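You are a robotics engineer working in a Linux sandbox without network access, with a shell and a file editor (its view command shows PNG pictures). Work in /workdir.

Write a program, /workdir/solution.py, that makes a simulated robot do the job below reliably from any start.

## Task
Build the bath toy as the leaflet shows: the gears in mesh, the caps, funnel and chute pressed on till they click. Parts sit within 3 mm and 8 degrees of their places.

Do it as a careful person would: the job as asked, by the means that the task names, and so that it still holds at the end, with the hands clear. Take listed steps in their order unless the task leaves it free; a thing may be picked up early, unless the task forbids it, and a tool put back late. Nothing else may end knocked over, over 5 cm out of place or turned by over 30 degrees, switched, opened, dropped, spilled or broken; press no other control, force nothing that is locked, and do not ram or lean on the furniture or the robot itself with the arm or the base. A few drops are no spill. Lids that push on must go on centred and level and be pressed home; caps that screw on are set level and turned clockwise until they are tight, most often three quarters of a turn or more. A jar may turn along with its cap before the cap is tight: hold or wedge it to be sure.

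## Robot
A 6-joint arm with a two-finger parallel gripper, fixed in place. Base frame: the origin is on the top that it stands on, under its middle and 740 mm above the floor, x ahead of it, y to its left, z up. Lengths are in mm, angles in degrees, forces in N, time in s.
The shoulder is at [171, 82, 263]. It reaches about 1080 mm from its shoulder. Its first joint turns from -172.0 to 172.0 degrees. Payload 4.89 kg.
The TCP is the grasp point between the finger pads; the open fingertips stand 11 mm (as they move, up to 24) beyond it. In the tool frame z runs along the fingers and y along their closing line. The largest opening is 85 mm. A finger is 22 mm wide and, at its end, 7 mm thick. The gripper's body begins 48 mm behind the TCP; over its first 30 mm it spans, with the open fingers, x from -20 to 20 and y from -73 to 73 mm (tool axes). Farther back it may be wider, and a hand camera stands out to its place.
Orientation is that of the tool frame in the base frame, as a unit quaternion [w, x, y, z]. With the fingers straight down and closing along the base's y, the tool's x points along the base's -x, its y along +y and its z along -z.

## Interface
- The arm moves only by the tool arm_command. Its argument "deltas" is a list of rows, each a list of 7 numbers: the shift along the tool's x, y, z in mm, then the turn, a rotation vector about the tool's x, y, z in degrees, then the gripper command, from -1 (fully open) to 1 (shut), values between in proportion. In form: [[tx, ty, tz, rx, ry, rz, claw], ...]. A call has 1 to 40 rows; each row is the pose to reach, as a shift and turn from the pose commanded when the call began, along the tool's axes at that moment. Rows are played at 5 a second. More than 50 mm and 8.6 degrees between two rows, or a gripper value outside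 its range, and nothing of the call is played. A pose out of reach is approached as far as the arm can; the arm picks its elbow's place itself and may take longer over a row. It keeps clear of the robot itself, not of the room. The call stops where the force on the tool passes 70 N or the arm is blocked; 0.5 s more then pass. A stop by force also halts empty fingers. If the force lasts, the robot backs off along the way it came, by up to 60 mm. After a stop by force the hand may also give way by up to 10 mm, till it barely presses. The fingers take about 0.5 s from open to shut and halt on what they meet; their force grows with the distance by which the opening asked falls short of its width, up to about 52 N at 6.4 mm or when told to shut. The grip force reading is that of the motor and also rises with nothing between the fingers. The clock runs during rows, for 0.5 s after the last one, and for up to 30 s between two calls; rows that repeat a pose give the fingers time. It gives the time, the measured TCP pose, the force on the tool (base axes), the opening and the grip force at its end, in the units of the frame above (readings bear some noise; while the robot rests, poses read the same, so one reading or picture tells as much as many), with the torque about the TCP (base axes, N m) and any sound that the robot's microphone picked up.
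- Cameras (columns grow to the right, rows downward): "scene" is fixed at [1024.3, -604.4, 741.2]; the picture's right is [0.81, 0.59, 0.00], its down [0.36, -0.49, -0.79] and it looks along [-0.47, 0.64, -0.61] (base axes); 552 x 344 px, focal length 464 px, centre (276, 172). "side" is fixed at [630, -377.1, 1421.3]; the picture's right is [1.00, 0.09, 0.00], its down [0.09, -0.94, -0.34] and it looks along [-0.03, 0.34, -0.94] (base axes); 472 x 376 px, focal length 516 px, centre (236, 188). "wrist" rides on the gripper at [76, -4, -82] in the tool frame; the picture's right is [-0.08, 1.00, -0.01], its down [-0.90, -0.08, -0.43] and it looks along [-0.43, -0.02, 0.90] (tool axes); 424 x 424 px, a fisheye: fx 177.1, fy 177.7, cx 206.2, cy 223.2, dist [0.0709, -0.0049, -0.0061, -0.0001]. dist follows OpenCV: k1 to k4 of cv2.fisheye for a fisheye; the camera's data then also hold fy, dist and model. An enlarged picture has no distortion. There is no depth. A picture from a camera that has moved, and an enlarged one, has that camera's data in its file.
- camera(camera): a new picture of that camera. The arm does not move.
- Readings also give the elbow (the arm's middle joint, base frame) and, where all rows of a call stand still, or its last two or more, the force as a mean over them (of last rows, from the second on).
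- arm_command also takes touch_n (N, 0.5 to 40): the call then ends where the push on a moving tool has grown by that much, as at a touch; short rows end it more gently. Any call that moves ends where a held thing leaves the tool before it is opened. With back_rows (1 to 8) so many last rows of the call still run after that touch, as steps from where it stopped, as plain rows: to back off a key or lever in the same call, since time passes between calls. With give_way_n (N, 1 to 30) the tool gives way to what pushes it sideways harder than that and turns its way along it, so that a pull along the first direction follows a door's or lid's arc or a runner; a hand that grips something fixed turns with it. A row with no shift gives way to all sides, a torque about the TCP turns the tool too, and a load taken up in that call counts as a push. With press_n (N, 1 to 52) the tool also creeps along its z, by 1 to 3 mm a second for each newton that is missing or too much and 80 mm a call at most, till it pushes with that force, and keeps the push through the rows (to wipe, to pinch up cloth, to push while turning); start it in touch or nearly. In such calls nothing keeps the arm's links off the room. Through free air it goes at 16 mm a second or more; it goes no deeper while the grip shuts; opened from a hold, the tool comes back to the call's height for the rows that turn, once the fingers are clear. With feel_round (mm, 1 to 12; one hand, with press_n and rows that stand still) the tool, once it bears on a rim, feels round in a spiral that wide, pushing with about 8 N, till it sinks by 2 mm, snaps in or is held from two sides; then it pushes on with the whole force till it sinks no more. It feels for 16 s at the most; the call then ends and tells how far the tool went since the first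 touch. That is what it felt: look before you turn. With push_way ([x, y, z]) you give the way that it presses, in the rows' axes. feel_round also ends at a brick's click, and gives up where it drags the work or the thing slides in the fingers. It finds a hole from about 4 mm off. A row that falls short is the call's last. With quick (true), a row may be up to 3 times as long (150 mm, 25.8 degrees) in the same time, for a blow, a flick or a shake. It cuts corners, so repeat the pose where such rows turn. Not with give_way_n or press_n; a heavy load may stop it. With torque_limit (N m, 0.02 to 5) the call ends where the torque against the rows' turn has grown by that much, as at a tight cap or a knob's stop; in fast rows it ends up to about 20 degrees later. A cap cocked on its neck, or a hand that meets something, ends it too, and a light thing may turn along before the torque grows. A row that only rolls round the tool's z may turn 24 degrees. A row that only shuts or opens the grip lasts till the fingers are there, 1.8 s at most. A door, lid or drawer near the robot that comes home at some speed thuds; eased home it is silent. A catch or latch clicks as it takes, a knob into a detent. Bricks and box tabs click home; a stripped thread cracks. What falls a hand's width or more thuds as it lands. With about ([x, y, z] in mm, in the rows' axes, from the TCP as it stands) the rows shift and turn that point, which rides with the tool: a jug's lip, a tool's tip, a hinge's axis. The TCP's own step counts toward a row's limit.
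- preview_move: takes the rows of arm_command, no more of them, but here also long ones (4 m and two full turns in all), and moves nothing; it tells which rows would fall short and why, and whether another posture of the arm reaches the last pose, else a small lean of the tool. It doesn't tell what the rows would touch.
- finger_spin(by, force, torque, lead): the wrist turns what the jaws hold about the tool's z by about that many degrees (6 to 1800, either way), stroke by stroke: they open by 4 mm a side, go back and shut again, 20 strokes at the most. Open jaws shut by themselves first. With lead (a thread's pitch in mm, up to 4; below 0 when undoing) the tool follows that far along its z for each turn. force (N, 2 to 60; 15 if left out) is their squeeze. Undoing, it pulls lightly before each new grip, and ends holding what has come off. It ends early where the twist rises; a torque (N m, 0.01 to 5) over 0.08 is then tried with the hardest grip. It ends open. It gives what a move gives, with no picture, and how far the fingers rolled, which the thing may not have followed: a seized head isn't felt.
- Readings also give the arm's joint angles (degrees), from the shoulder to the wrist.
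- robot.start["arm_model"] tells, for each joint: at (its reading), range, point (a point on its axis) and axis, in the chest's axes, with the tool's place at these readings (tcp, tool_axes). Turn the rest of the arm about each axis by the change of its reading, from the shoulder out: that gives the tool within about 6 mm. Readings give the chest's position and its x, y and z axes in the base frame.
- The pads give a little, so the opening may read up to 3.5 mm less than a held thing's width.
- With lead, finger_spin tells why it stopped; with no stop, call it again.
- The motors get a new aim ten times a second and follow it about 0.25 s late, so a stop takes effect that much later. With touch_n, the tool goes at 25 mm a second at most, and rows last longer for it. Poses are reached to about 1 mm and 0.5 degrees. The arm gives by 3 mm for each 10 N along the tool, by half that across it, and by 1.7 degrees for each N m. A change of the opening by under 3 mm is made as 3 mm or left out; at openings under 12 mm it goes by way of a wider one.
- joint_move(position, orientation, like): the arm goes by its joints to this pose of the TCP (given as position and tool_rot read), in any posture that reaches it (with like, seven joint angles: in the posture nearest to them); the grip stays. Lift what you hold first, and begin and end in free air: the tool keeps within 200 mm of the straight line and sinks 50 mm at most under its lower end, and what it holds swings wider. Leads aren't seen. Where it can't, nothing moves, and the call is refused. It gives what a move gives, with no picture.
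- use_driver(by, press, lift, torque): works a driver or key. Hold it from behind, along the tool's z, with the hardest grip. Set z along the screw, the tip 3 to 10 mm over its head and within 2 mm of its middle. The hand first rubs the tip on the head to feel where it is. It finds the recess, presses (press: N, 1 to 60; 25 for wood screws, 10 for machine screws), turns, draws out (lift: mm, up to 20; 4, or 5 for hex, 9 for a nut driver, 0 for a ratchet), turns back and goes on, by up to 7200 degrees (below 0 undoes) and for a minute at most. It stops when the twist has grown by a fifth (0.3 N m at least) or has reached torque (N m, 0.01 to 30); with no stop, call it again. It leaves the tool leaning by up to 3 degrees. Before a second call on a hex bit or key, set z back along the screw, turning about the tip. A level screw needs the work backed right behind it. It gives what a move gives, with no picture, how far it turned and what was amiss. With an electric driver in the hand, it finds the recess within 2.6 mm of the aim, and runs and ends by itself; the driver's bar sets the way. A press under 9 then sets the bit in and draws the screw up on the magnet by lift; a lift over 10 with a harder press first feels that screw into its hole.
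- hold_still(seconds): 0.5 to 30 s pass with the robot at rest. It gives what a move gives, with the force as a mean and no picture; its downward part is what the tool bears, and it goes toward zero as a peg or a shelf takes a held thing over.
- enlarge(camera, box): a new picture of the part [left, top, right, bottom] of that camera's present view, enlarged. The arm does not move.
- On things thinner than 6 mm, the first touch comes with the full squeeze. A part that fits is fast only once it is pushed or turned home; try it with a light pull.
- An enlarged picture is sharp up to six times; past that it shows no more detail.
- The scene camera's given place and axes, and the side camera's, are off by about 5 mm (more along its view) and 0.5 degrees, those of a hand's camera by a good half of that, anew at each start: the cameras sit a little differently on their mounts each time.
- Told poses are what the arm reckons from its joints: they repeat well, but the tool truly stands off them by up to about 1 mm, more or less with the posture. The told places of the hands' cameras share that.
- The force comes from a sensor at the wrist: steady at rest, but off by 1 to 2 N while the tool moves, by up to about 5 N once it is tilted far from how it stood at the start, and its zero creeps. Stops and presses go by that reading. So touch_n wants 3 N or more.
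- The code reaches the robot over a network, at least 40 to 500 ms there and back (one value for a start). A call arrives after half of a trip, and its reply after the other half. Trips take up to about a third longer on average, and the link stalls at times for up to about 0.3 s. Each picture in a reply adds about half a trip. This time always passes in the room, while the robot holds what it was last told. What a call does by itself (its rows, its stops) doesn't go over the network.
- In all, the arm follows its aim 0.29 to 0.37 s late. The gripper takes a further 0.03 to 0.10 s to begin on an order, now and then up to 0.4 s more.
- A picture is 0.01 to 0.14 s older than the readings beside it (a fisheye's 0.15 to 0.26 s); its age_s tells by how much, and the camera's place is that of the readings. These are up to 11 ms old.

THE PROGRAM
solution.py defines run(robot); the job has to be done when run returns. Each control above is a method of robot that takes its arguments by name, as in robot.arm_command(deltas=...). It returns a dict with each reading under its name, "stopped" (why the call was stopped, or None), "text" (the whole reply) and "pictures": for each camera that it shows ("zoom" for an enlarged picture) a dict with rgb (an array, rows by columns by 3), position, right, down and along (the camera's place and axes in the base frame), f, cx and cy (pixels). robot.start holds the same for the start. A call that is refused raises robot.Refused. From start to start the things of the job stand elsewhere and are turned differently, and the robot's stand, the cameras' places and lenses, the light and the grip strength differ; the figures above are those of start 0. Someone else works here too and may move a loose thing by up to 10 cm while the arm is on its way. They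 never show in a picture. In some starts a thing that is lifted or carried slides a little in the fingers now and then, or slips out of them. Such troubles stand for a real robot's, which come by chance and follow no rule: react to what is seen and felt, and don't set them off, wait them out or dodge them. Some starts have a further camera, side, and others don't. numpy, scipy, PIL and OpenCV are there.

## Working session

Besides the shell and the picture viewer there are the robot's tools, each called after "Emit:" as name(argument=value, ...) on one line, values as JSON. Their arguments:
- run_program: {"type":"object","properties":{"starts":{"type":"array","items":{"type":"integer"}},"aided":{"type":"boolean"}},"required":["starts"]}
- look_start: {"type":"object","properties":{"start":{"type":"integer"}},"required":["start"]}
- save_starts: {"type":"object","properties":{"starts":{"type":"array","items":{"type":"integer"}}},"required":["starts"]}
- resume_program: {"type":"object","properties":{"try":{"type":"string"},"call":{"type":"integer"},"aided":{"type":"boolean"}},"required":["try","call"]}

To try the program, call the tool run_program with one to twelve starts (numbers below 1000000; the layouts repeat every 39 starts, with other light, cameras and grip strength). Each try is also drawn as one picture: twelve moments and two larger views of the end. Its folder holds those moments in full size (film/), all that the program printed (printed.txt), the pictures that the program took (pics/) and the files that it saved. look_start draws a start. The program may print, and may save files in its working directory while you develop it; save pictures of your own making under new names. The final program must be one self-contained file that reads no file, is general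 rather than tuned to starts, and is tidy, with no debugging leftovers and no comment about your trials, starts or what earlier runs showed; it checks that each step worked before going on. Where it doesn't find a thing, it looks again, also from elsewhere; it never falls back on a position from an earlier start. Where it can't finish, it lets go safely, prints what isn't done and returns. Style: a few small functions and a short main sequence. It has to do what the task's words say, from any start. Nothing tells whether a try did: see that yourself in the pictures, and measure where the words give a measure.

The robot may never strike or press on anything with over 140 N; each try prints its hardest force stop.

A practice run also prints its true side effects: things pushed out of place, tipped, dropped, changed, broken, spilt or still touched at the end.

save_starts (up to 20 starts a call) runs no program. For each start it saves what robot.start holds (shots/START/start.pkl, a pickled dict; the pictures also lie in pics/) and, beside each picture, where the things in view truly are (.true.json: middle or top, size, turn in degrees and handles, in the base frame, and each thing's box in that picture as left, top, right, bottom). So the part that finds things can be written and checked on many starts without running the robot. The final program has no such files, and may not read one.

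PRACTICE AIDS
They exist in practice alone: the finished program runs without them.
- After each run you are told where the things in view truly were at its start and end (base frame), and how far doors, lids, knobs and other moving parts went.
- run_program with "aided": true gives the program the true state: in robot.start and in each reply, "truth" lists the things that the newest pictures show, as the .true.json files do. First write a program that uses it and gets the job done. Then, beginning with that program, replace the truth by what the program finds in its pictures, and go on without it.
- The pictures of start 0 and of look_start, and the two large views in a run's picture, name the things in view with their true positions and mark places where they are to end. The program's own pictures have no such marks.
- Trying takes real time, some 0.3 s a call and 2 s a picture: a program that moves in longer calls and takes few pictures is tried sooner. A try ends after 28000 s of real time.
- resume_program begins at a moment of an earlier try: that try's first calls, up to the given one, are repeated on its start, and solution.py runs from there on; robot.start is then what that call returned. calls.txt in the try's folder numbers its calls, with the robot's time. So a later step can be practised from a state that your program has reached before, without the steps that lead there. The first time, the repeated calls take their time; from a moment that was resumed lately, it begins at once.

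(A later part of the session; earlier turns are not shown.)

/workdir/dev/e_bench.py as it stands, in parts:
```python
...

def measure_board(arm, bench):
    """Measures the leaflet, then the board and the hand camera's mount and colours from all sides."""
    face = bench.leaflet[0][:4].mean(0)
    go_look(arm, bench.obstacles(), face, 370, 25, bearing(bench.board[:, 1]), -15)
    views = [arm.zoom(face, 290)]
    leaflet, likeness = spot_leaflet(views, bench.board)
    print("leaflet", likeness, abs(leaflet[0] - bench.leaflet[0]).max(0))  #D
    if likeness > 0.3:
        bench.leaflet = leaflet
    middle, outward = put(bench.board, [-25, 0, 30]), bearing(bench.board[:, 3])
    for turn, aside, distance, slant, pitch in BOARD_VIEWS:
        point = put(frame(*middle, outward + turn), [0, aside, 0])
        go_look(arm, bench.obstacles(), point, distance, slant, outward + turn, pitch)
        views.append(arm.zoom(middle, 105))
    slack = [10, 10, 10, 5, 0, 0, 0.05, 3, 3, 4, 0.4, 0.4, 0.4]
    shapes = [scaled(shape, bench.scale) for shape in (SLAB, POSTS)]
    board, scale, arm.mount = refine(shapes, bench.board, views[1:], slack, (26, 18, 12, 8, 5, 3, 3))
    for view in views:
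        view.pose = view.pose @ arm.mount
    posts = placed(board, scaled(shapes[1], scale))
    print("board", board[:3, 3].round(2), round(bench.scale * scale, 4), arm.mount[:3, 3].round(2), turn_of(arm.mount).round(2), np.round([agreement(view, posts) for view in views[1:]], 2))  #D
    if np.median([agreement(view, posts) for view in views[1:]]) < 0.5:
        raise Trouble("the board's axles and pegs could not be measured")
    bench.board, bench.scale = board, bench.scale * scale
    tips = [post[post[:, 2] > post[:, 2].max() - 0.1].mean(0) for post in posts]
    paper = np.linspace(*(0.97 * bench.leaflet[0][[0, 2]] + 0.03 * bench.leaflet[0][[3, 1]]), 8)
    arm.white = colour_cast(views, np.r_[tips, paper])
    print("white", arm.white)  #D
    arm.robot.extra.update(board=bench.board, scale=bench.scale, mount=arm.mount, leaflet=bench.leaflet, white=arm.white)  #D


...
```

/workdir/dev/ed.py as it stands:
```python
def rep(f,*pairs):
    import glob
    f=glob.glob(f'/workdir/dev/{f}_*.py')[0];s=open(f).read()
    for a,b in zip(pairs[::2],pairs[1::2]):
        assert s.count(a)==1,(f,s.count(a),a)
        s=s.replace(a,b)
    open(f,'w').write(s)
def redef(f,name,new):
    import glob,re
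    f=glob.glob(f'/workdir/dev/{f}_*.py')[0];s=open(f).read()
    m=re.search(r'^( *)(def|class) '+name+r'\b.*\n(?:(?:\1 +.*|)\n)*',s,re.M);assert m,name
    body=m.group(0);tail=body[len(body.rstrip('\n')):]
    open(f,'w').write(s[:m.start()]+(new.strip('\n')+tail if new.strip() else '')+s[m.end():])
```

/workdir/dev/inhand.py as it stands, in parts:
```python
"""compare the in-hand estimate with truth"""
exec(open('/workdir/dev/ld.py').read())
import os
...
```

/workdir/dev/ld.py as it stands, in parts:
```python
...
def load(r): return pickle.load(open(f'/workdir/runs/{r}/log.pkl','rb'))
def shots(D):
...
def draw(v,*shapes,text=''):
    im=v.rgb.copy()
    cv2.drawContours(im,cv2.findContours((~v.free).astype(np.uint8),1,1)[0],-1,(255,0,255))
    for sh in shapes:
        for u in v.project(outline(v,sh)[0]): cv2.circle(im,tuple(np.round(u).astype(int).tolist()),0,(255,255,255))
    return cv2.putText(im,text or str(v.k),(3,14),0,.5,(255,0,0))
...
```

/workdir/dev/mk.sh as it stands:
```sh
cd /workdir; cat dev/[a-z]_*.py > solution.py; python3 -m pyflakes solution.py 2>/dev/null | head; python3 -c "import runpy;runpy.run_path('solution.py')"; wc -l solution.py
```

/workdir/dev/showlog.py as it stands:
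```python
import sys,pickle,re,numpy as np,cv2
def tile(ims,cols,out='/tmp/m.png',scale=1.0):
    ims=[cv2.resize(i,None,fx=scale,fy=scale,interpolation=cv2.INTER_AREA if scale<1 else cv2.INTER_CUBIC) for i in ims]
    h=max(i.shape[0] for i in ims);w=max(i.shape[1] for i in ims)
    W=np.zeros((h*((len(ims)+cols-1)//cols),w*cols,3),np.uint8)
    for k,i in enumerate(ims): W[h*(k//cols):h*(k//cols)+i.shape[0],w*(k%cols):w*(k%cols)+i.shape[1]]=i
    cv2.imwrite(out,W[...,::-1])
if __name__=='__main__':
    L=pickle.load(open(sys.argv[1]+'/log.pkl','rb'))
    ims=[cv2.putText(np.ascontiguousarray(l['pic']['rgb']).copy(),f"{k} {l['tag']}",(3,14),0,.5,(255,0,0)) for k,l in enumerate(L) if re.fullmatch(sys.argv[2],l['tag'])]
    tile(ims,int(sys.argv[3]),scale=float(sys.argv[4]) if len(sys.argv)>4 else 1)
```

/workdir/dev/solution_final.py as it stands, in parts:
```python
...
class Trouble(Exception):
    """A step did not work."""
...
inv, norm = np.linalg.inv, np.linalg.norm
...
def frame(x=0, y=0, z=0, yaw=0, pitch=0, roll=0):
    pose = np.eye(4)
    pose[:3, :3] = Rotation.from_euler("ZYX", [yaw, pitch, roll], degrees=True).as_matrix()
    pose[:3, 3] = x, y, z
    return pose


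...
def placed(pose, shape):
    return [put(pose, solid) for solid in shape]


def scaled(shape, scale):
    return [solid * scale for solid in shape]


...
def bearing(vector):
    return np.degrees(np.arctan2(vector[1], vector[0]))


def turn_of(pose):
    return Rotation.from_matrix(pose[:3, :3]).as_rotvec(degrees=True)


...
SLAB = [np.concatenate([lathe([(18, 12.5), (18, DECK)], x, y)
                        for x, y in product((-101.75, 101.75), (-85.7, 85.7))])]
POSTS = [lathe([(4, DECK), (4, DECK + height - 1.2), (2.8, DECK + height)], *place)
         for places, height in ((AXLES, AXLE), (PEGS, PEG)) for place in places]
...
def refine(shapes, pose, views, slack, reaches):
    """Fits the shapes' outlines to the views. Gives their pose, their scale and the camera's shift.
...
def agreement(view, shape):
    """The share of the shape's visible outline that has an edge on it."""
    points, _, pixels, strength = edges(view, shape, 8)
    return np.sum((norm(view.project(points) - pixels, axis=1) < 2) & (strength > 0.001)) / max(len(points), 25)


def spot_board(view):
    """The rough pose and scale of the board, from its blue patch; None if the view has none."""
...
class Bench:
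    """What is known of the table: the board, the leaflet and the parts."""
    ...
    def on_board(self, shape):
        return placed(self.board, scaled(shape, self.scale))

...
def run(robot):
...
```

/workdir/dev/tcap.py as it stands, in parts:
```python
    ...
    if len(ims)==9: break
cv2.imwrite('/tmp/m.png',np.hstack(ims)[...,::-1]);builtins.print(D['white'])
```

Emit:
run_program(starts=[215,216,217,218,219,220,221,222,223])

```text
start 215: the program ran to its end; ended at 771 s after 602 calls; force stops 0; side effects: none; picture: runs/041_start215/film.png
truly, at the start (base frame, mm): paddle wheel middle [499.0, -416.0, 14.0], turned -53.0 degrees; large gear middle [201.0, -320.0, 14.0], turned 122.0 degrees; small gear middle [94.0, -286.0, 14.0], turned -5.0 degrees; hub cap middle [433.0, -494.0, 5.0], turned -161.0 degrees; hub cap middle [102.0, -395.0, 5.0], turned 19.0 degrees; hub cap middle [-37.0, -312.0, 5.0], turned -132.0 degrees; toy funnel middle [552.0, -601.0, 12.0], turned 136.0 degrees; water chute middle [422.0, -728.0, 11.0], turned -135.0 degrees; leaflet middle [163.0, -656.0, 121.0], turned 142.0 degrees
truly, at the end (base frame, mm): paddle wheel middle [341.0, -448.0, 33.0], turned -95.0 degrees; large gear middle [307.0, -407.0, 33.0], turned 127.0 degrees; small gear middle [251.0, -423.0, 33.0], turned -2.0 degrees; hub cap middle [341.0, -448.0, 59.0], turned 145.0 degrees; hub cap middle [251.0, -422.0, 59.0], turned 36.0 degrees; hub cap middle [307.0, -407.0, 59.0], turned -82.0 degrees; toy funnel middle [323.0, -519.0, 31.0], turned 148.0 degrees; water chute middle [380.0, -391.0, 30.0], turned 148.0 degrees; leaflet middle [163.0, -656.0, 121.0], turned 142.0 degrees
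Trying again: the small gear has moved
Trying again: the cap could not be lifted
Trying again: stopped in row 13: the held thing left the tool; the commanded pose is now the measured one
The bath toy is built.

start 216: the program ran to its end; ended at 1226 s after 787 calls; force stops 0; side effects: none; picture: runs/041_start216/film.png
truly, at the start (base frame, mm): paddle wheel middle [799.0, -270.0, 7.0], turned -161.0 degrees; large gear middle [427.0, -310.0, 7.0], turned 51.0 degrees; small gear middle [459.0, -180.0, 7.0], turned 104.0 degrees; hub cap middle [913.0, -256.0, -2.0], turned 135.0 degrees; hub cap middle [262.0, -312.0, -2.0], turned -119.0 degrees; hub cap middle [551.0, -327.0, -2.0], turned -79.0 degrees; toy funnel middle [528.0, -22.0, 5.0], turned 124.0 degrees; water chute middle [933.0, -55.0, 4.0], turned 162.0 degrees; leaflet middle [585.0, -488.0, 125.0], turned -168.0 degrees
truly, at the end (base frame, mm): paddle wheel middle [641.0, -174.0, 24.0], turned -172.0 degrees; large gear middle [591.0, -166.0, 24.0], turned 79.0 degrees; small gear middle [563.0, -212.0, 24.0], turned 74.0 degrees; hub cap middle [641.0, -173.0, 49.0], turned 138.0 degrees; hub cap middle [591.0, -166.0, 49.0], turned -86.0 degrees; hub cap middle [563.0, -212.0, 49.0], turned -72.0 degrees; toy funnel middle [528.0, -22.0, 5.0], turned 124.0 degrees; water chute middle [639.0, -127.0, 21.0], turned 178.0 degrees; leaflet middle [585.0, -488.0, 125.0], turned -168.0 degrees
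Trying again: stopped in row 12: the held thing left the tool; the commanded pose is now the measured one
Trying again: the fingers missed the chute
Trying again: the chute has moved
Trying again: the chute has moved
Trying again: stopped in row 9: the held thing left the tool; the commanded pose is now the measured one
Trying again: stopped in row 5: the held thing left the tool; the commanded pose is now the measured one
Trying again: the chute has slipped out
Trying again: the chute can't be gripped where it lies
Not done: chute, funnel (the chute could not be fitted).

start 217: the program ran to its end; ended at 663 s after 501 calls; force stops 0; side effects: none; picture: runs/041_start217/film.png
truly, at the start (base frame, mm): paddle wheel middle [823.0, -366.0, 8.0], turned -14.0 degrees; large gear middle [281.0, -286.0, 8.0], turned 170.0 degrees; small gear middle [788.0, -268.0, 8.0], turned -79.0 degrees; hub cap middle [608.0, -253.0, 0.0], turned -65.0 degrees; hub cap middle [115.0, -279.0, 0.0], turned -9.0 degrees; hub cap middle [98.0, -315.0, 0.0], turned -46.0 degrees; toy funnel middle [660.0, -148.0, 6.0], turned 9.0 degrees; water chute middle [517.0, -119.0, 5.0], turned -119.0 degrees; leaflet middle [386.0, -542.0, 121.0], turned -177.0 degrees
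truly, at the end (base frame, mm): paddle wheel middle [522.0, -258.0, 26.0], turned 3.0 degrees; large gear middle [473.0, -243.0, 26.0], turned -179.0 degrees; small gear middle [437.0, -285.0, 26.0], turned -106.0 degrees; hub cap middle [522.0, -258.0, 51.0], turned -66.0 degrees; hub cap middle [437.0, -285.0, 51.0], turned 57.0 degrees; hub cap middle [473.0, -243.0, 51.0], turned -9.0 degrees; toy funnel middle [545.0, -324.0, 24.0], turned -179.0 degrees; water chute middle [523.0, -193.0, 23.0], turned -179.0 degrees; leaflet middle [386.0, -542.0, 121.0], turned -177.0 degrees
The bath toy is built.

start 218: the program ran to its end; ended at 743 s after 496 calls; force stops 0; side effects: none; picture: runs/041_start218/film.png
truly, at the start (base frame, mm): paddle wheel middle [518.0, -203.0, 8.0], turned 18.0 degrees; large gear middle [709.0, -382.0, 8.0], turned 13.0 degrees; small gear middle [350.0, -384.0, 8.0], turned -27.0 degrees; hub cap middle [672.0, -480.0, -1.0], turned -103.0 degrees; hub cap middle [514.0, -551.0, -1.0], turned -175.0 degrees; hub cap middle [442.0, -568.0, -1.0], turned 125.0 degrees; toy funnel middle [827.0, -333.0, 6.0], turned 68.0 degrees; water chute middle [756.0, -657.0, 5.0], turned -125.0 degrees; leaflet middle [429.0, -720.0, 114.0], turned 157.0 degrees
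truly, at the end (base frame, mm): paddle wheel middle [537.0, -410.0, 26.0], turned -5.0 degrees; large gear middle [490.0, -382.0, 26.0], turned 8.0 degrees; small gear middle [444.0, -417.0, 26.0], turned -27.0 degrees; hub cap middle [537.0, -409.0, 53.0], turned -113.0 degrees; hub cap middle [444.0, -416.0, 53.0], turned -173.0 degrees; hub cap middle [491.0, -382.0, 53.0], turned 141.0 degrees; toy funnel middle [544.0, -482.0, 24.0], turned 168.0 degrees; water chute middle [554.0, -342.0, 23.0], turned 168.0 degrees; leaflet middle [429.0, -720.0, 114.0], turned 157.0 degrees
Trying again: the cap has moved
The bath toy is built.

start 219: the program ran to its end; ended at 616 s after 444 calls; force stops 0; side effects: none; picture: runs/041_start219/film.png
truly, at the start (base frame, mm): paddle wheel middle [275.0, -793.0, 13.0], turned 107.0 degrees; large gear middle [369.0, -706.0, 13.0], turned -71.0 degrees; small gear middle [297.0, -340.0, 13.0], turned 109.0 degrees; hub cap middle [273.0, -700.0, 4.0], turned 138.0 degrees; hub cap middle [414.0, -510.0, 4.0], turned 114.0 degrees; hub cap middle [94.0, -488.0, 4.0], turned 17.0 degrees; toy funnel middle [193.0, -894.0, 11.0], turned -88.0 degrees; water chute middle [456.0, -375.0, 10.0], turned -132.0 degrees; leaflet middle [-56.0, -487.0, 136.0], turned 95.0 degrees
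truly, at the end (base frame, mm): paddle wheel middle [282.0, -588.0, 29.0], turned 93.0 degrees; large gear middle [295.0, -541.0, 29.0], turned -63.0 degrees; small gear middle [254.0, -507.0, 29.0], turned 92.0 degrees; hub cap middle [254.0, -507.0, 53.0], turned 147.0 degrees; hub cap middle [295.0, -541.0, 53.0], turned 103.0 degrees; hub cap middle [282.0, -588.0, 53.0], turned 30.0 degrees; toy funnel middle [220.0, -611.0, 27.0], turned 93.0 degrees; water chute middle [345.0, -587.0, 27.0], turned 93.0 degrees; leaflet middle [-56.0, -487.0, 136.0], turned 95.0 degrees
The bath toy is built.

start 220: the program ran to its end; ended at 595 s after 449 calls; force stops 0; side effects: none; picture: runs/041_start220/film.png
truly, at the start (base frame, mm): paddle wheel middle [887.0, -118.0, 10.0], turned 27.0 degrees; large gear middle [632.0, 30.0, 10.0], turned 86.0 degrees; small gear middle [342.0, 74.0, 10.0], turned 123.0 degrees; hub cap middle [886.0, -209.0, 1.0], turned -179.0 degrees; hub cap middle [473.0, 40.0, 1.0], turned -81.0 degrees; hub cap middle [520.0, -5.0, 1.0], turned 44.0 degrees; toy funnel middle [281.0, -255.0, 8.0], turned -107.0 degrees; water chute middle [788.0, -121.0, 7.0], turned -67.0 degrees; leaflet middle [653.0, -467.0, 124.0], turned 175.0 degrees
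truly, at the end (base frame, mm): paddle wheel middle [603.0, -141.0, 28.0], turned 0.0 degrees; large gear middle [553.0, -126.0, 28.0], turned 75.0 degrees; small gear middle [515.0, -169.0, 28.0], turned 84.0 degrees; hub cap middle [603.0, -141.0, 54.0], turned 180.0 degrees; hub cap middle [514.0, -169.0, 54.0], turned -105.0 degrees; hub cap middle [552.0, -126.0, 54.0], turned 31.0 degrees; toy funnel middle [626.0, -210.0, 26.0], turned -179.0 degrees; water chute middle [605.0, -73.0, 25.0], turned -179.0 degrees; leaflet middle [653.0, -467.0, 124.0], turned 175.0 degrees
The bath toy is built.

start 221: the program ran to its end; ended at 674 s after 468 calls; force stops 0; side effects: none; picture: runs/041_start221/film.png
truly, at the start (base frame, mm): paddle wheel middle [685.0, -342.0, 15.0], turned -88.0 degrees; large gear middle [909.0, -30.0, 15.0], turned -104.0 degrees; small gear middle [368.0, -117.0, 15.0], turned 6.0 degrees; hub cap middle [710.0, 72.0, 7.0], turned 10.0 degrees; hub cap middle [936.0, -204.0, 7.0], turned -32.0 degrees; hub cap middle [1012.0, -187.0, 7.0], turned 168.0 degrees; toy funnel middle [340.0, 205.0, 13.0], turned 10.0 degrees; water chute middle [439.0, 69.0, 13.0], turned -56.0 degrees
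truly, at the end (base frame, mm): paddle wheel middle [586.0, -49.0, 32.0], turned -94.0 degrees; large gear middle [618.0, -87.0, 32.0], turned -99.0 degrees; small gear middle [669.0, -73.0, 32.0], turned 27.0 degrees; hub cap middle [586.0, -49.0, 57.0], turned 2.0 degrees; hub cap middle [617.0, -87.0, 57.0], turned -31.0 degrees; hub cap middle [669.0, -73.0, 57.0], turned 170.0 degrees; toy funnel middle [603.0, 16.0, 31.0], turned -33.0 degrees; water chute middle [550.0, -101.0, 30.0], turned -33.0 degrees; leaflet middle [809.0, 223.0, 139.0], turned -32.0 degrees
The bath toy is built.

start 222: the program ran to its end; ended at 6 s after 2 calls; force stops 0; side effects: none; picture: runs/041_start222/film.png
truly, at the start (base frame, mm): paddle wheel middle [455.0, -141.0, 9.0], turned 108.0 degrees; large gear middle [225.0, -481.0, 9.0], turned -146.0 degrees; small gear middle [680.0, -424.0, 9.0], turned 102.0 degrees; hub cap middle [422.0, -465.0, 0.0], turned -11.0 degrees; hub cap middle [633.0, -194.0, 0.0], turned -4.0 degrees; hub cap middle [640.0, -260.0, 0.0], turned 72.0 degrees; toy funnel middle [132.0, -351.0, 7.0], turned -37.0 degrees; water chute middle [230.0, -189.0, 6.0], turned -106.0 degrees; leaflet middle [450.0, 49.0, 120.0], turned -5.0 degrees
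truly, at the end (base frame, mm): paddle wheel middle [455.0, -141.0, 9.0], turned 108.0 degrees; large gear middle [225.0, -481.0, 9.0], turned -146.0 degrees; small gear middle [680.0, -424.0, 9.0], turned 102.0 degrees; hub cap middle [422.0, -465.0, 0.0], turned -11.0 degrees; hub cap middle [633.0, -194.0, 0.0], turned -4.0 degrees; hub cap middle [640.0, -260.0, 0.0], turned 72.0 degrees; toy funnel middle [132.0, -351.0, 7.0], turned -37.0 degrees; water chute middle [230.0, -189.0, 6.0], turned -106.0 degrees; leaflet middle [450.0, 49.0, 120.0], turned -5.0 degrees
Not done: large gear, small gear, paddle wheel, cap, cap, cap, chute, funnel (there is no clear way to a place to look from).

start 223: the program ran to its end; ended at 50 s after 42 calls; force stops 0; side effects: none; picture: runs/041_start223/film.png
truly, at the start (base frame, mm): paddle wheel middle [156.0, -391.0, 17.0], turned 115.0 degrees; large gear middle [662.0, -76.0, 17.0], turned 26.0 degrees; small gear middle [335.0, -260.0, 17.0], turned -57.0 degrees; hub cap middle [651.0, -329.0, 7.0], turned -12.0 degrees; hub cap middle [177.0, -285.0, 7.0], turned 151.0 degrees; hub cap middle [189.0, -50.0, 7.0], turned 150.0 degrees; toy funnel middle [768.0, -460.0, 15.0], turned -110.0 degrees; water chute middle [668.0, -265.0, 14.0], turned 176.0 degrees
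truly, at the end (base frame, mm): paddle wheel middle [156.0, -391.0, 17.0], turned 115.0 degrees; large gear middle [662.0, -76.0, 17.0], turned 26.0 degrees; small gear middle [335.0, -260.0, 17.0], turned -57.0 degrees; hub cap middle [651.0, -329.0, 7.0], turned -12.0 degrees; hub cap middle [177.0, -285.0, 7.0], turned 151.0 degrees; hub cap middle [189.0, -50.0, 7.0], turned 150.0 degrees; toy funnel middle [768.0, -460.0, 15.0], turned -110.0 degrees; water chute middle [668.0, -265.0, 14.0], turned 176.0 degrees; leaflet middle [430.0, -572.0, 134.0], turned -180.0 degrees
Not done: large gear, small gear, paddle wheel, cap, cap, cap, chute, funnel (the board's axles and pegs could not be measured).
```

```bash
cd /workdir && sh dev/mk.sh
```

```text
1424 solution.py
```

Emit:
run_program(starts=[216,223], aided=true)

```text
start 216: the program ran to its end; ended at 657 s after 430 calls; force stops 0; side effects: none; picture: runs/042_start216/film.png
truly, at the start (base frame, mm): paddle wheel middle [799.0, -270.0, 7.0], turned -161.0 degrees; large gear middle [427.0, -310.0, 7.0], turned 51.0 degrees; small gear middle [459.0, -180.0, 7.0], turned 104.0 degrees; hub cap middle [913.0, -256.0, -2.0], turned 135.0 degrees; hub cap middle [262.0, -312.0, -2.0], turned -119.0 degrees; hub cap middle [551.0, -327.0, -2.0], turned -79.0 degrees; toy funnel middle [528.0, -22.0, 5.0], turned 124.0 degrees; water chute middle [933.0, -55.0, 4.0], turned 162.0 degrees; leaflet middle [585.0, -488.0, 125.0], turned -168.0 degrees
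truly, at the end (base frame, mm): paddle wheel middle [641.0, -173.0, 24.0], turned -170.0 degrees; large gear middle [591.0, -166.0, 24.0], turned 79.0 degrees; small gear middle [563.0, -213.0, 24.0], turned 81.0 degrees; hub cap middle [641.0, -173.0, 49.0], turned 139.0 degrees; hub cap middle [591.0, -166.0, 49.0], turned -80.0 degrees; hub cap middle [563.0, -212.0, 49.0], turned -67.0 degrees; toy funnel middle [673.0, -233.0, 22.0], turned -169.0 degrees; water chute middle [632.0, -109.0, 21.0], turned -170.0 degrees; leaflet middle [585.0, -488.0, 125.0], turned -168.0 degrees
The bath toy is built. cpu 17

start 223: the program ran to its end; ended at 50 s after 42 calls; force stops 0; side effects: none; picture: runs/042_start223/film.png
truly, at the start (base frame, mm): paddle wheel middle [156.0, -391.0, 17.0], turned 115.0 degrees; large gear middle [662.0, -76.0, 17.0], turned 26.0 degrees; small gear middle [335.0, -260.0, 17.0], turned -57.0 degrees; hub cap middle [651.0, -329.0, 7.0], turned -12.0 degrees; hub cap middle [177.0, -285.0, 7.0], turned 151.0 degrees; hub cap middle [189.0, -50.0, 7.0], turned 150.0 degrees; toy funnel middle [768.0, -460.0, 15.0], turned -110.0 degrees; water chute middle [668.0, -265.0, 14.0], turned 176.0 degrees
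truly, at the end (base frame, mm): paddle wheel middle [156.0, -391.0, 17.0], turned 115.0 degrees; large gear middle [662.0, -76.0, 17.0], turned 26.0 degrees; small gear middle [335.0, -260.0, 17.0], turned -57.0 degrees; hub cap middle [651.0, -329.0, 7.0], turned -12.0 degrees; hub cap middle [177.0, -285.0, 7.0], turned 151.0 degrees; hub cap middle [189.0, -50.0, 7.0], turned 150.0 degrees; toy funnel middle [768.0, -460.0, 15.0], turned -110.0 degrees; water chute middle [668.0, -265.0, 14.0], turned 176.0 degrees; leaflet middle [430.0, -572.0, 134.0], turned -180.0 degrees
Not done: large gear, small gear, paddle wheel, cap, cap, cap, chute, funnel (the board's axles and pegs could not be measured). cpu 2
```

```bash
cd /workdir && grep -E '^(board|leaflet)' runs/042_start223/trace.txt; cat > dev/tboard.py <<'E'
exec(open('/workdir/dev/ld.py').read())
D=load(sys.argv[1].replace(':','_start'));V=list(shots(D))
board,scale=spot_board(V[0]);print(board[:3,3],bearing(board[:,0]),scale)
b=Bench(board,scale);ims=[draw(V[0],b.on_board(SLAB),b.on_board(POSTS))]+[draw(v,b.on_board(SLAB),b.on_board(POSTS)) for v in V[2:9]]
cv2.imwrite('/tmp/m.png',np.vstack([np.hstack([cv2.resize(i,(340,340)) for i in ims[k:k+4]]) for k in (0,4)])[...,::-1])
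E
python3 dev/tboard.py 042:223; grep -E '^(board)' runs/035_start145/trace.txt
```

```text
leaflet 0.6202898818401903 [13.10216597 13.44922836  1.81037238]
board [ 481.44 -256.15  -22.01] 1.1193 [-7.   -8.14 17.37] [-0.1   0.31  1.53] [0.1  0.31 0.73 0.28 0.39 0.92 0.11 0.21]
[ 483.84 -258.2    -5.  ] 179.97408476461405 1.1041492217073163
board [ 480.89 -252.36   -2.72] 1.0671 [ 0.42 -3.44 -0.29] [ 0.1   0.34 -0.2 ] [0.94 1.   0.98 0.99 0.97 0.93 0.99 0.93]
```

View /tmp/m.png

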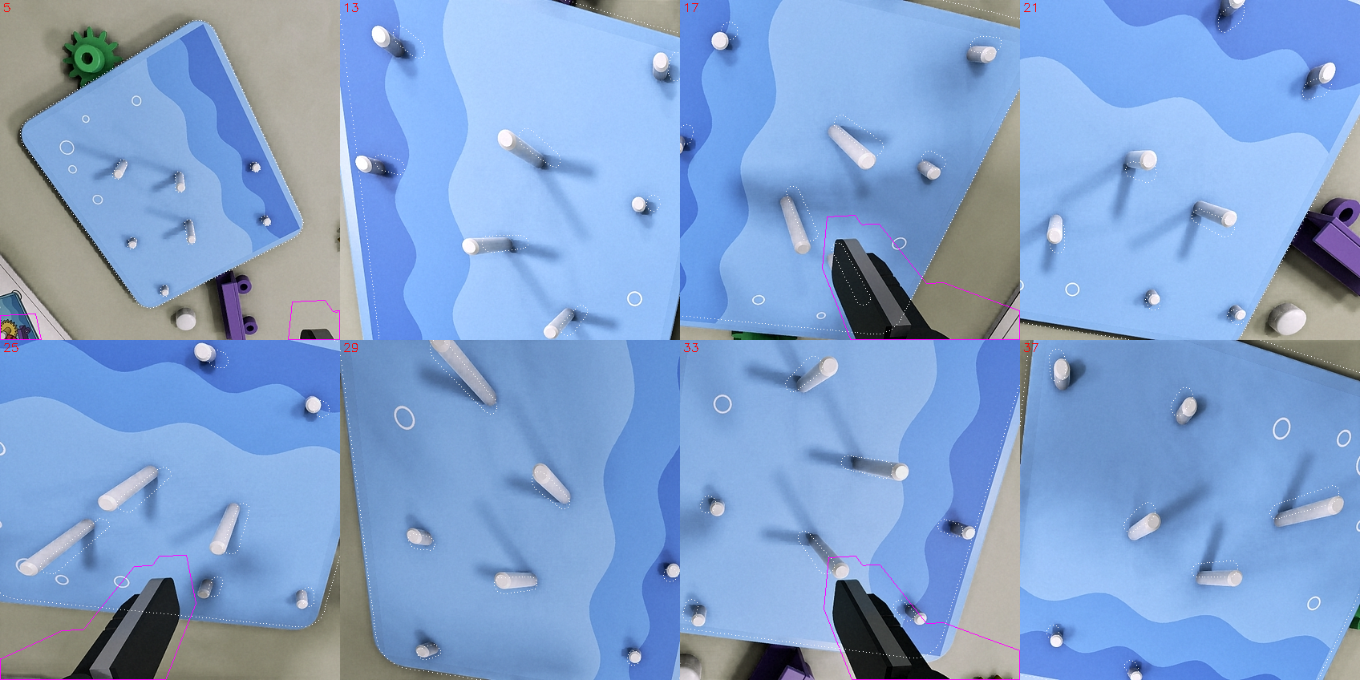

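```bash
cd /workdir && python3 - <<'E'
exec(open('dev/ed.py').read())
rep('e','''def measure_board(arm, bench):''','''def fit_board(bench, views):
    """The board's pose and scale and the camera's mount; the fit begins anew from aside till the posts agree."""
    slack = [10, 10, 10, 5, 0, 0, 0.05, 3, 3, 4, 0.4, 0.4, 0.4]
    shapes, fits = [scaled(shape, bench.scale) for shape in (SLAB, POSTS)], {}
    for shift in sorted(product((0, -5, 5), (0, -5, 5), (0, -8, 8)), key=norm):
        board, scale, mount = refine(shapes, bench.board @ frame(*shift), views, slack, (26, 18, 12, 8, 5, 3, 3))
        posts = placed(board, scaled(shapes[1], scale))
        likeness = np.mean([agreement(view, placed(view.pose @ inv(view.pose @ mount), posts)) for view in views])
        fits[likeness] = board, bench.scale * scale, mount
        print("board", board[:3, 3].round(2), round(bench.scale * scale, 4), mount[:3, 3].round(2), turn_of(mount).round(2), round(likeness, 2))  #D
        if likeness > 0.85:
            break
    if max(fits) < 0.5:
        raise Trouble("the board's axles and pegs could not be measured")
    return fits[max(fits)]


def measure_board(arm, bench):''')
s=open('dev/e_bench.py').read()
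a=s.index('    slack = [10, 10, 10, 5, 0, 0, 0.05, 3, 3, 4, 0.4, 0.4, 0.4]\n    shapes = [');b=s.index('    paper = np.linspace')
s=s[:a]+'''    bench.board, bench.scale, arm.mount = fit_board(bench, views[1:])
    for view in views:
        view.pose = view.pose @ arm.mount
    tips = [post[post[:, 2] > post[:, 2].max() - 0.1].mean(0) for post in bench.on_board(POSTS)]
'''+s[b:]
open('dev/e_bench.py','w').write(s)
E
cat > dev/tfit.py <<'E'
exec(open('/workdir/dev/ld.py').read())
import builtins,multiprocessing as mp
def one(run):
    global print
    D=load(run);L=[];print=lambda *a,**k:L.append(a[-1])
    ref=D.get('board');D['mount']=np.eye(4);D['white']=(1,1,1)
    V=[]
    for v in shots(D):
        if 'scan' in v.stack: break
        V.append(v)
    if len(V)<10: return None
    board,scale=spot_board([v for v in V if 'find_board' in v.stack][-1]);out=[]
    rng=np.random.default_rng(len(run)+int(run.split('start')[1]))
    for p in (np.zeros(3),rng.normal(0,3,3)):
        L.clear();t=time.process_time()
        try: B=fit_board(Bench(board@frame(*p),scale),V[-8:])[0]
        except Trouble: B=np.eye(4)
        if ref is None: ref=B
        out.append((len(L),float(max(L)),round(float(norm((B-ref)[:3,3])),1),round(time.process_time()-t,1)))
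    return run,round(float(norm((board-ref)[:3,3])),1),out
if __name__=='__main__':
    cv2.setNumThreads(1)
    runs=[r.split('/')[-1] for a in sys.argv[1:] for r in sorted(glob.glob(f'/workdir/runs/{a}_start*'))]
    R=[r for r in mp.Pool(4).map(one,runs) if r]
    for r in R:
        if r[2][0][0]>1 or r[2][1][0]>5 or max(r[2][0][2],r[2][1][2])>0.5: builtins.print(r)
    builtins.print(len(R),'least likeness',sorted(r[2][0][1] for r in R)[:6],'rough error',sorted(r[1] for r in R)[-5:],'perturbed restarts',sum(r[2][1][0]>1 for r in R))
E
OMP_NUM_THREADS=1 python3 dev/tfit.py 027 028 032 035 037 038 042
```

```text
('042_start223', 6.5, [(2, 0.95, 0.0, 1.2), (2, 0.95, 0.0, 1.1)])
69 least likeness [0.86, 0.87, 0.88, 0.91, 0.91, 0.92] rough error [7.6, 7.6, 7.7, 8.4, 8.7] perturbed restarts 8
```

```bash
cd /workdir && ls runs/041_start216/pics | wc -l; ls runs/041_start216/pics | tail -150 | grep png | tr '\n' ' ' | cut -c1-900; grep -c enlarge runs/041_start216/calls.txt; grep enlarge runs/041_start216/calls.txt | awk '{printf "%s:%s ", NR, $1}' | cut -c300-
```

```text
264
384_zoom.png 390_zoom.png 407_zoom.png 412_zoom.png 416_zoom.png 420_zoom.png 424_zoom.png 428_zoom.png 433_zoom.png 439_zoom.png 458_zoom.png 462_zoom.png 467_zoom.png 473_zoom.png 484_zoom.png 488_zoom.png 493_zoom.png 497_zoom.png 501_zoom.png 505_zoom.png 509_zoom.png 515_zoom.png 523_zoom.png 527_zoom.png 531_zoom.png 535_zoom.png 539_zoom.png 543_zoom.png 547_zoom.png 554_zoom.png 561_zoom.png 565_zoom.png 569_zoom.png 573_zoom.png 577_zoom.png 581_zoom.png 586_zoom.png 592_zoom.png 612_zoom.png 616_zoom.png 620_zoom.png 627_zoom.png 643_zoom.png 647_zoom.png 652_zoom.png 656_zoom.png 660_zoom.png 664_zoom.png 668_zoom.png 675_zoom.png 695_zoom.png 699_zoom.png 703_zoom.png 709_zoom.png 726_zoom.png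 730_zoom.png 734_zoom.png 738_zoom.png 742_zoom.png 746_zoom.png 750_zoom.png 758_zoom.png 775_zoom.png 780_zoom.png 784_zoom.png 790_zoom.png 811_zoom.png 815_zoom.png 819_zoom.png 823
129
:293 49:297 50:303 51:316 52:328 53:332 54:336 55:340 56:346 57:362 58:366 59:370 60:374 61:378 62:382 63:386 64:392 65:410 66:414 67:418 68:424 69:435 70:439 71:443 72:447 73:451 74:455 75:459 76:465 77:472 78:476 79:480 80:484 81:488 82:492 83:496 84:502 85:509 86:513 87:517 88:521 89:525 90:529 91:533 92:539 93:558 94:562 95:566 96:572 97:588 98:592 99:596 100:600 101:604 102:608 103:612 104:619 105:638 106:642 107:646 108:652 109:668 110:672 111:676 112:680 113:684 114:688 115:692 116:699 117:716 118:720 119:724 120:730 121:750 122:754 123:758 124:762 125:766 126:770 127:774 128:782 129:786 
```

```bash
cd /workdir && ls dev && wc -l dev/[a-g]_*.py && cat dev/g_*.py
```

```text
a_shapes.py
b_vision.py
base.py
c_arm.py
cal0.pkl
d_moves.py
e1.py
e2.py
e3.py
e4.py
e_bench.py
ed.py
f_plan.py
final.py
fit_board0.py
g_job.py
geo.py
gfit.py
hist.py
inhand.py
keep.py
keep2.py
layout.py
layouts.pkl
ld.py
leaf.npy
lf.pkl
mc.py
mk.sh
mkr.py
mkt.sh
showlog.py
solution_033.py
solution_final.py
sv.py
tboard.py
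tcap.py
tcol.py
tfit.py
tip.txt
tplan.py
tr.sh
tright.py
tscan.py
tt.py
tweak.py
vs.py
z_wrap.py
  232 dev/a_shapes.py
  334 dev/b_vision.py
  171 dev/c_arm.py
   70 dev/d_moves.py
  171 dev/e_bench.py
  163 dev/f_plan.py
  253 dev/g_job.py
 1394 total


# ---------------------------------------------------------------- handling parts

def take(arm, bench, part, grip):
    """Grips the part, after a last look at it, and lifts it."""
    if abs(arm.gap - grip.opening) > 2:
        arm.jaws(grip.opening)
    arm.line(backed(part.pose @ grip.tool, 40))
    now = fitted(part, [arm.zoom(part.middle, part.radius + 20, ROBOT_STAND[:1])], [2, 2, 0, 2])
    print("  last look", (now.middle - part.middle).round(1), round(now.score, 2))  #D
    if now.score < 0.35 * part.score or norm(now.middle - part.middle) > 4:
        raise Trouble(f"the {part.name} has moved")
    tool = frame(*(now.middle - part.middle) / 2) @ part.pose @ grip.tool
    arm.settle(backed(tool, 30))
    free = arm.line(tool, 5, touch_n=6)
    if norm((arm.pose - tool)[:3, 3]) > 4.5:
        raise Trouble(f"the fingers did not get down beside the {part.name}")
    if not free:
        arm.rise(2)
    held = part.at(inv(arm.pose) @ tool @ inv(grip.tool))
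    for gap in (grip.width - 1, 0):
        arm.jaws(gap)
        if abs(arm.gap - grip.width) > 4 or norm(arm.reading["wrist_force"]) > 20:
            raise Trouble(f"the fingers missed the {part.name}")
    arm.held = held
    bench.loose.remove(part)
    freed = frame(z=1) @ way_out(bench, part) @ arm.pose
    for pose in (freed, backed(freed, lift_of(bench, part))):
        if not arm.line(pose, 5, touch_n=10):
            raise Trouble(f"the {part.name} could not be lifted")


def look_in_hand(arm):
    """Measures how the part sits in the fingers: as it was gripped, or slid and turned between the pads."""
    held, pads = arm.held.moved(arm.pose), arm.pose @ frame(z=fingertip(arm.gap) - 8)
    view = arm.zoom(held.middle, held.radius + 15)
    kept = fitted(held, [view], [1, 1, 0, 2], pads)
    if held.name == CAP.name:
        slid = [fitted(kept, [view], [5, 1, 5], pads)]
    else:
        hinge = frame(yaw=bearing(pads[:, 1]))
        turns = [hinge @ frame(roll=tilt) @ inv(hinge) for tilt in range(-40, 41, 5)]
        turned = best_turns([patch_of(view, held, [])], held, turns)[0]
        slid = [fitted(part, [view], [5, 1, 5, 5, 10], pads) for part in (kept, turned)]
    arm.robot.truth_in_hand(arm)  #D
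    for f in [kept] + slid:  #D
        print("  in hand", round(f.score, 2), (inv(pads) @ f.pose @ inv(held.pose) @ pads)[:3, 3].round(1), turn_of(inv(pads) @ f.pose @ inv(held.pose) @ pads).round(1))  #D
    unmoved = norm(kept.middle - held.middle) < 1.8
    best = max([kept] + slid, key=lambda part: part.score + 0.15 * (part is kept and unmoved))
    arm.robot.extra.setdefault("drawn", []).append((len(arm.robot.log), best.solids))  #D
    if best.score < 0.3:
        raise Trouble(f"the {held.name} does not sit right in the fingers")
    arm.held = best.moved(inv(arm.pose))


def bring(arm, bench, goal, above):
    """Carries the held part to that height above its goal and lines it up."""
    def tool(height):
        return frame(z=height) @ goal @ inv(arm.held.pose)

    follow(arm, route(arm, bench.obstacles(), tool(lift_of(bench, arm.held.at(goal)))))
    if not arm.line(tool(above + 6), 5, touch_n=6):
        arm.rise(10)
    if arm.gap < 8:
        raise Trouble(f"the {arm.held.name} has slipped out")
    look_in_hand(arm)
    arm.settle(tool(above), arm.held.pose[:3, 3], 0.5)


def lower(arm, goal):
    """Lowers the held part till it bears on something; tells how far above its goal that is."""
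    def short():
        return (arm.pose @ arm.held.pose)[2, 3] - goal[2, 3]

    arm.line(frame(z=-short() - 4) @ arm.pose, 3, touch_n=6)
    print("  lower", round(short(), 1), ((arm.pose @ arm.held.pose)[:2, 3] - goal[:2, 3]).round(1))  #D
    if arm.gap < 8:
        raise Trouble(f"the {arm.held.name} has slipped out")
    return short()


def release(arm, bench):
    """Opens the fingers and draws back, straight up if there is no room behind; gives the part as it was left."""
    part, arm.held = arm.held and arm.held.moved(arm.pose), None
    arm.jaws(arm.gap + LOOSE_BY + 1)
    roomy = has_room(arm, bench.obstacles(), backed(arm.pose, 50), arm.gap, 10)
    arm.line(backed(arm.pose, 60) if roomy else frame(z=60) @ arm.pose, 12)
    arm.jaws(85)
    return part


def carry_off(arm, bench, like, planned=()):
    """Carries the held part to above a planned pose, else to any free place, as far tilted as `like`."""
    obstacles, part, grip = bench.obstacles(), arm.held.moved(arm.pose), Grip(inv(arm.held.pose), arm.gap)
    resting = stood(part.at(like), (0, 0, 0)).pose
    others = [set_downs(arm, bench, obstacles, part, grip, place @ resting) for place in free_places(bench, part)]
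    for goal in islice(chain(planned, *others), 25):
        if way := route(arm, obstacles, frame(z=50) @ goal @ grip.tool):
            follow(arm, way)
            return goal
    raise Trouble(f"there is no way to a free place for the {part.name}")


def slip_on(arm, seat):
    """Lowers the held part over its post, turning a gear till its teeth drop into mesh."""
    part, short = arm.held, lower(arm, seat)
    if short > part.bore - 2.5:
        arm.play([arm.pose] * 5, press_n=9, feel_round=4)
        print("  feel", arm.reading.get("the tool went since the first touch"))  #D
        arm.rise(1.5)
        short = lower(arm, seat)
    if short > part.bore - 2.5:
        raise Trouble(f"the {part.name} does not go over its post")
    spin = frame(z=2.5, yaw=np.copysign(6.5, arm.reading["joint angles"][6]))
    for _ in range(9 if part.teeth else 0):
        if short < 3.5:
            return
        axle = frame(*(arm.pose @ part.pose)[:3, 3])
        arm.line(axle @ spin @ inv(axle) @ arm.pose)
        short = lower(arm, seat)


def press(arm, forces):
    """Pushes down harder and harder till something has clicked, and once more; tells whether it did."""
    for force in forces:
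        arm.play([arm.pose] * 6, press_n=force)
        if arm.clicked:
            arm.play([arm.pose] * 6, press_n=max(force, 20))
            return True
    return False


def press_home(arm, bench, part):
    """Presses on the part with the fingertips."""
    y, height, gap = part.push
    obstacles = bench.obstacles()
    tools = [part.pose @ frame(0, y, height + fingertip(gap), yaw) @ DOWN for yaw in range(90, 450, 180 if gap else 30)]
    tools = [tool for tool in tools if has_room(arm, obstacles, backed(tool, 3), gap, 50)]
    if not tools:
        raise Trouble(f"there is no room to press the {part.name}")
    tool = min(tools, key=lambda tool: norm(turn_of(inv(arm.pose) @ tool)))
    arm.jaws(gap)
    follow(arm, route(arm, bench.obstacles(also=[part]), frame(z=50) @ tool))
    arm.settle(frame(z=12) @ tool)
    arm.line(frame(z=-3) @ tool, 3, touch_n=5)
    press(arm, (14, 24, 30, 35, 41, 46, 50, 52))
    print("  pressed", arm.clicked, (arm.pose - tool)[:3, 3].round(1))  #D
    arm.rise(60)
    arm.jaws(85)


def inspect(arm, bench, part):
    """The part as it is seen on its seat; None if two looks don't show it there."""
    spins = [part.at(part.pose @ frame(yaw=yaw)) for yaw in np.arange(0, part.symmetry % 360 + 1, 3.75)]
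    for turn in (0, np.copysign(80, arm.reading["joint angles"][6])):
        go_look(arm, bench.obstacles(also=[part]), part.middle, 220, 28, bearing(arm.pose[:, 1]) - 90 + turn)
        view = arm.zoom(part.middle, part.radius + 20)
        seen = fitted(max(spins, key=lambda spin: agreement(view, spin.solids)), [view], [1, 1, 5, 3])
        print("  inspect", (seen.middle - part.middle).round(1), round(seen.score, 2))  #D
        if seen.score > 0.45 and norm(seen.middle - part.middle) < 4.5:
            return seen
    return None


def mount(arm, bench, seat):
    """Puts the held part on its seat and lets go of it; tells whether it was pressed home."""
    bring(arm, bench, seat, arm.held.bore + 4)
    slip_on(arm, seat)
    home = len(arm.held.push) and press(arm, (10, 18, 24))
    release(arm, bench)
    return home


def recover(arm, bench):
    """Frees the hand after a mishap and looks at what lies under it and on the board."""
    if arm.held and arm.gap > 8:
        with suppress(Trouble):
            arm.rise(lift_of(bench, arm.held.moved(arm.pose)))
            carry_off(arm, bench, arm.pose @ arm.held.pose)
        with suppress(Trouble):
            lower(arm, bench.board)
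    below = [*put(arm.pose, [0, 0, 20])[:2], bench.height(0)]
    release(arm, bench)
    scan(arm, bench, below, 330)
    scan(arm, bench, bench.board[:3, 3], turn=40)


def fetch(arm, bench, seated):
    """Brings a loose part of that kind to the seat, by way of a handier place if need be."""
    for _ in range(6):
        part = find_part(arm, bench, seated)
        grip, goal, way = choose_grip(arm, bench, part, seated.pose)
        print("  grip", round(180 - tilt_of(grip.tool)), grip.cost, goal[:3, 3].round())  #D
        follow(arm, way)
        take(arm, bench, part, grip)
        if np.allclose(goal[:, 3], seated.pose[:, 3]):
            return mount(arm, bench, goal)
        lower(arm, carry_off(arm, bench, goal, [goal]))
        bench.loose.insert(0, release(arm, bench))


def add_part(arm, bench, step, doubt):
    """Does one step of the leaflet, beginning anew after a mishap. In doubt, it looks at the seat first."""
    kind, *place, yaw = step
    seated = kind.sized(bench.scale).at(bench.board @ frame(*np.multiply(place, bench.scale), yaw))
    for attempt in range(8):
        print("STEP", kind.name)  #D
        try:
            seen = (doubt or attempt) and inspect(arm, bench, seated)
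            home = not seen and fetch(arm, bench, seated)
            if not (seen := seen or inspect(arm, bench, seated)):
                raise Trouble(f"the {kind.name} is not on its seat")
            bench.loose = [part for part in bench.loose if norm(part.middle[:2] - seen.middle[:2]) > 25]
            if kind.push and not home:
                press_home(arm, bench, seated)
                if not (arm.clicked or doubt):
                    raise Trouble(f"the {kind.name} did not click")
            return seen
        except (Trouble, arm.robot.Refused) as trouble:
            print(f"Trying again: {trouble}")
            recover(arm, bench)
    raise Trouble(f"the {kind.name} could not be fitted")


def build(arm, bench):
    """Goes through the leaflet; where something is heard to pop off, through the pressed parts once more."""
    for rounds in range(4):
        for step in STEPS:
            arm.heard = ""
            if step not in bench.built or rounds and step[0].push:
                bench.built.pop(step, None)
                bench.built[step] = add_part(arm, bench, step, rounds > 0)
            if "pop" in arm.heard:
                break
        else:
            return
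    raise Trouble("parts keep popping off")


def run(robot):
    arm, bench = Arm(robot), None
    try:
        bench = find_board(arm)
        measure_board(arm, bench)
        for place in NEAR_PLACES:
            scan(arm, bench, put(bench.board, [*place, 0]))
        build(arm, bench)
        print("The bath toy is built.")
    except (Trouble, robot.Refused) as trouble:
        left = [step[0].name for step in STEPS if not (bench and step in bench.built)]
        print(f"Not done: {', '.join(left)} ({trouble}).")
    arm.rise(40)
```

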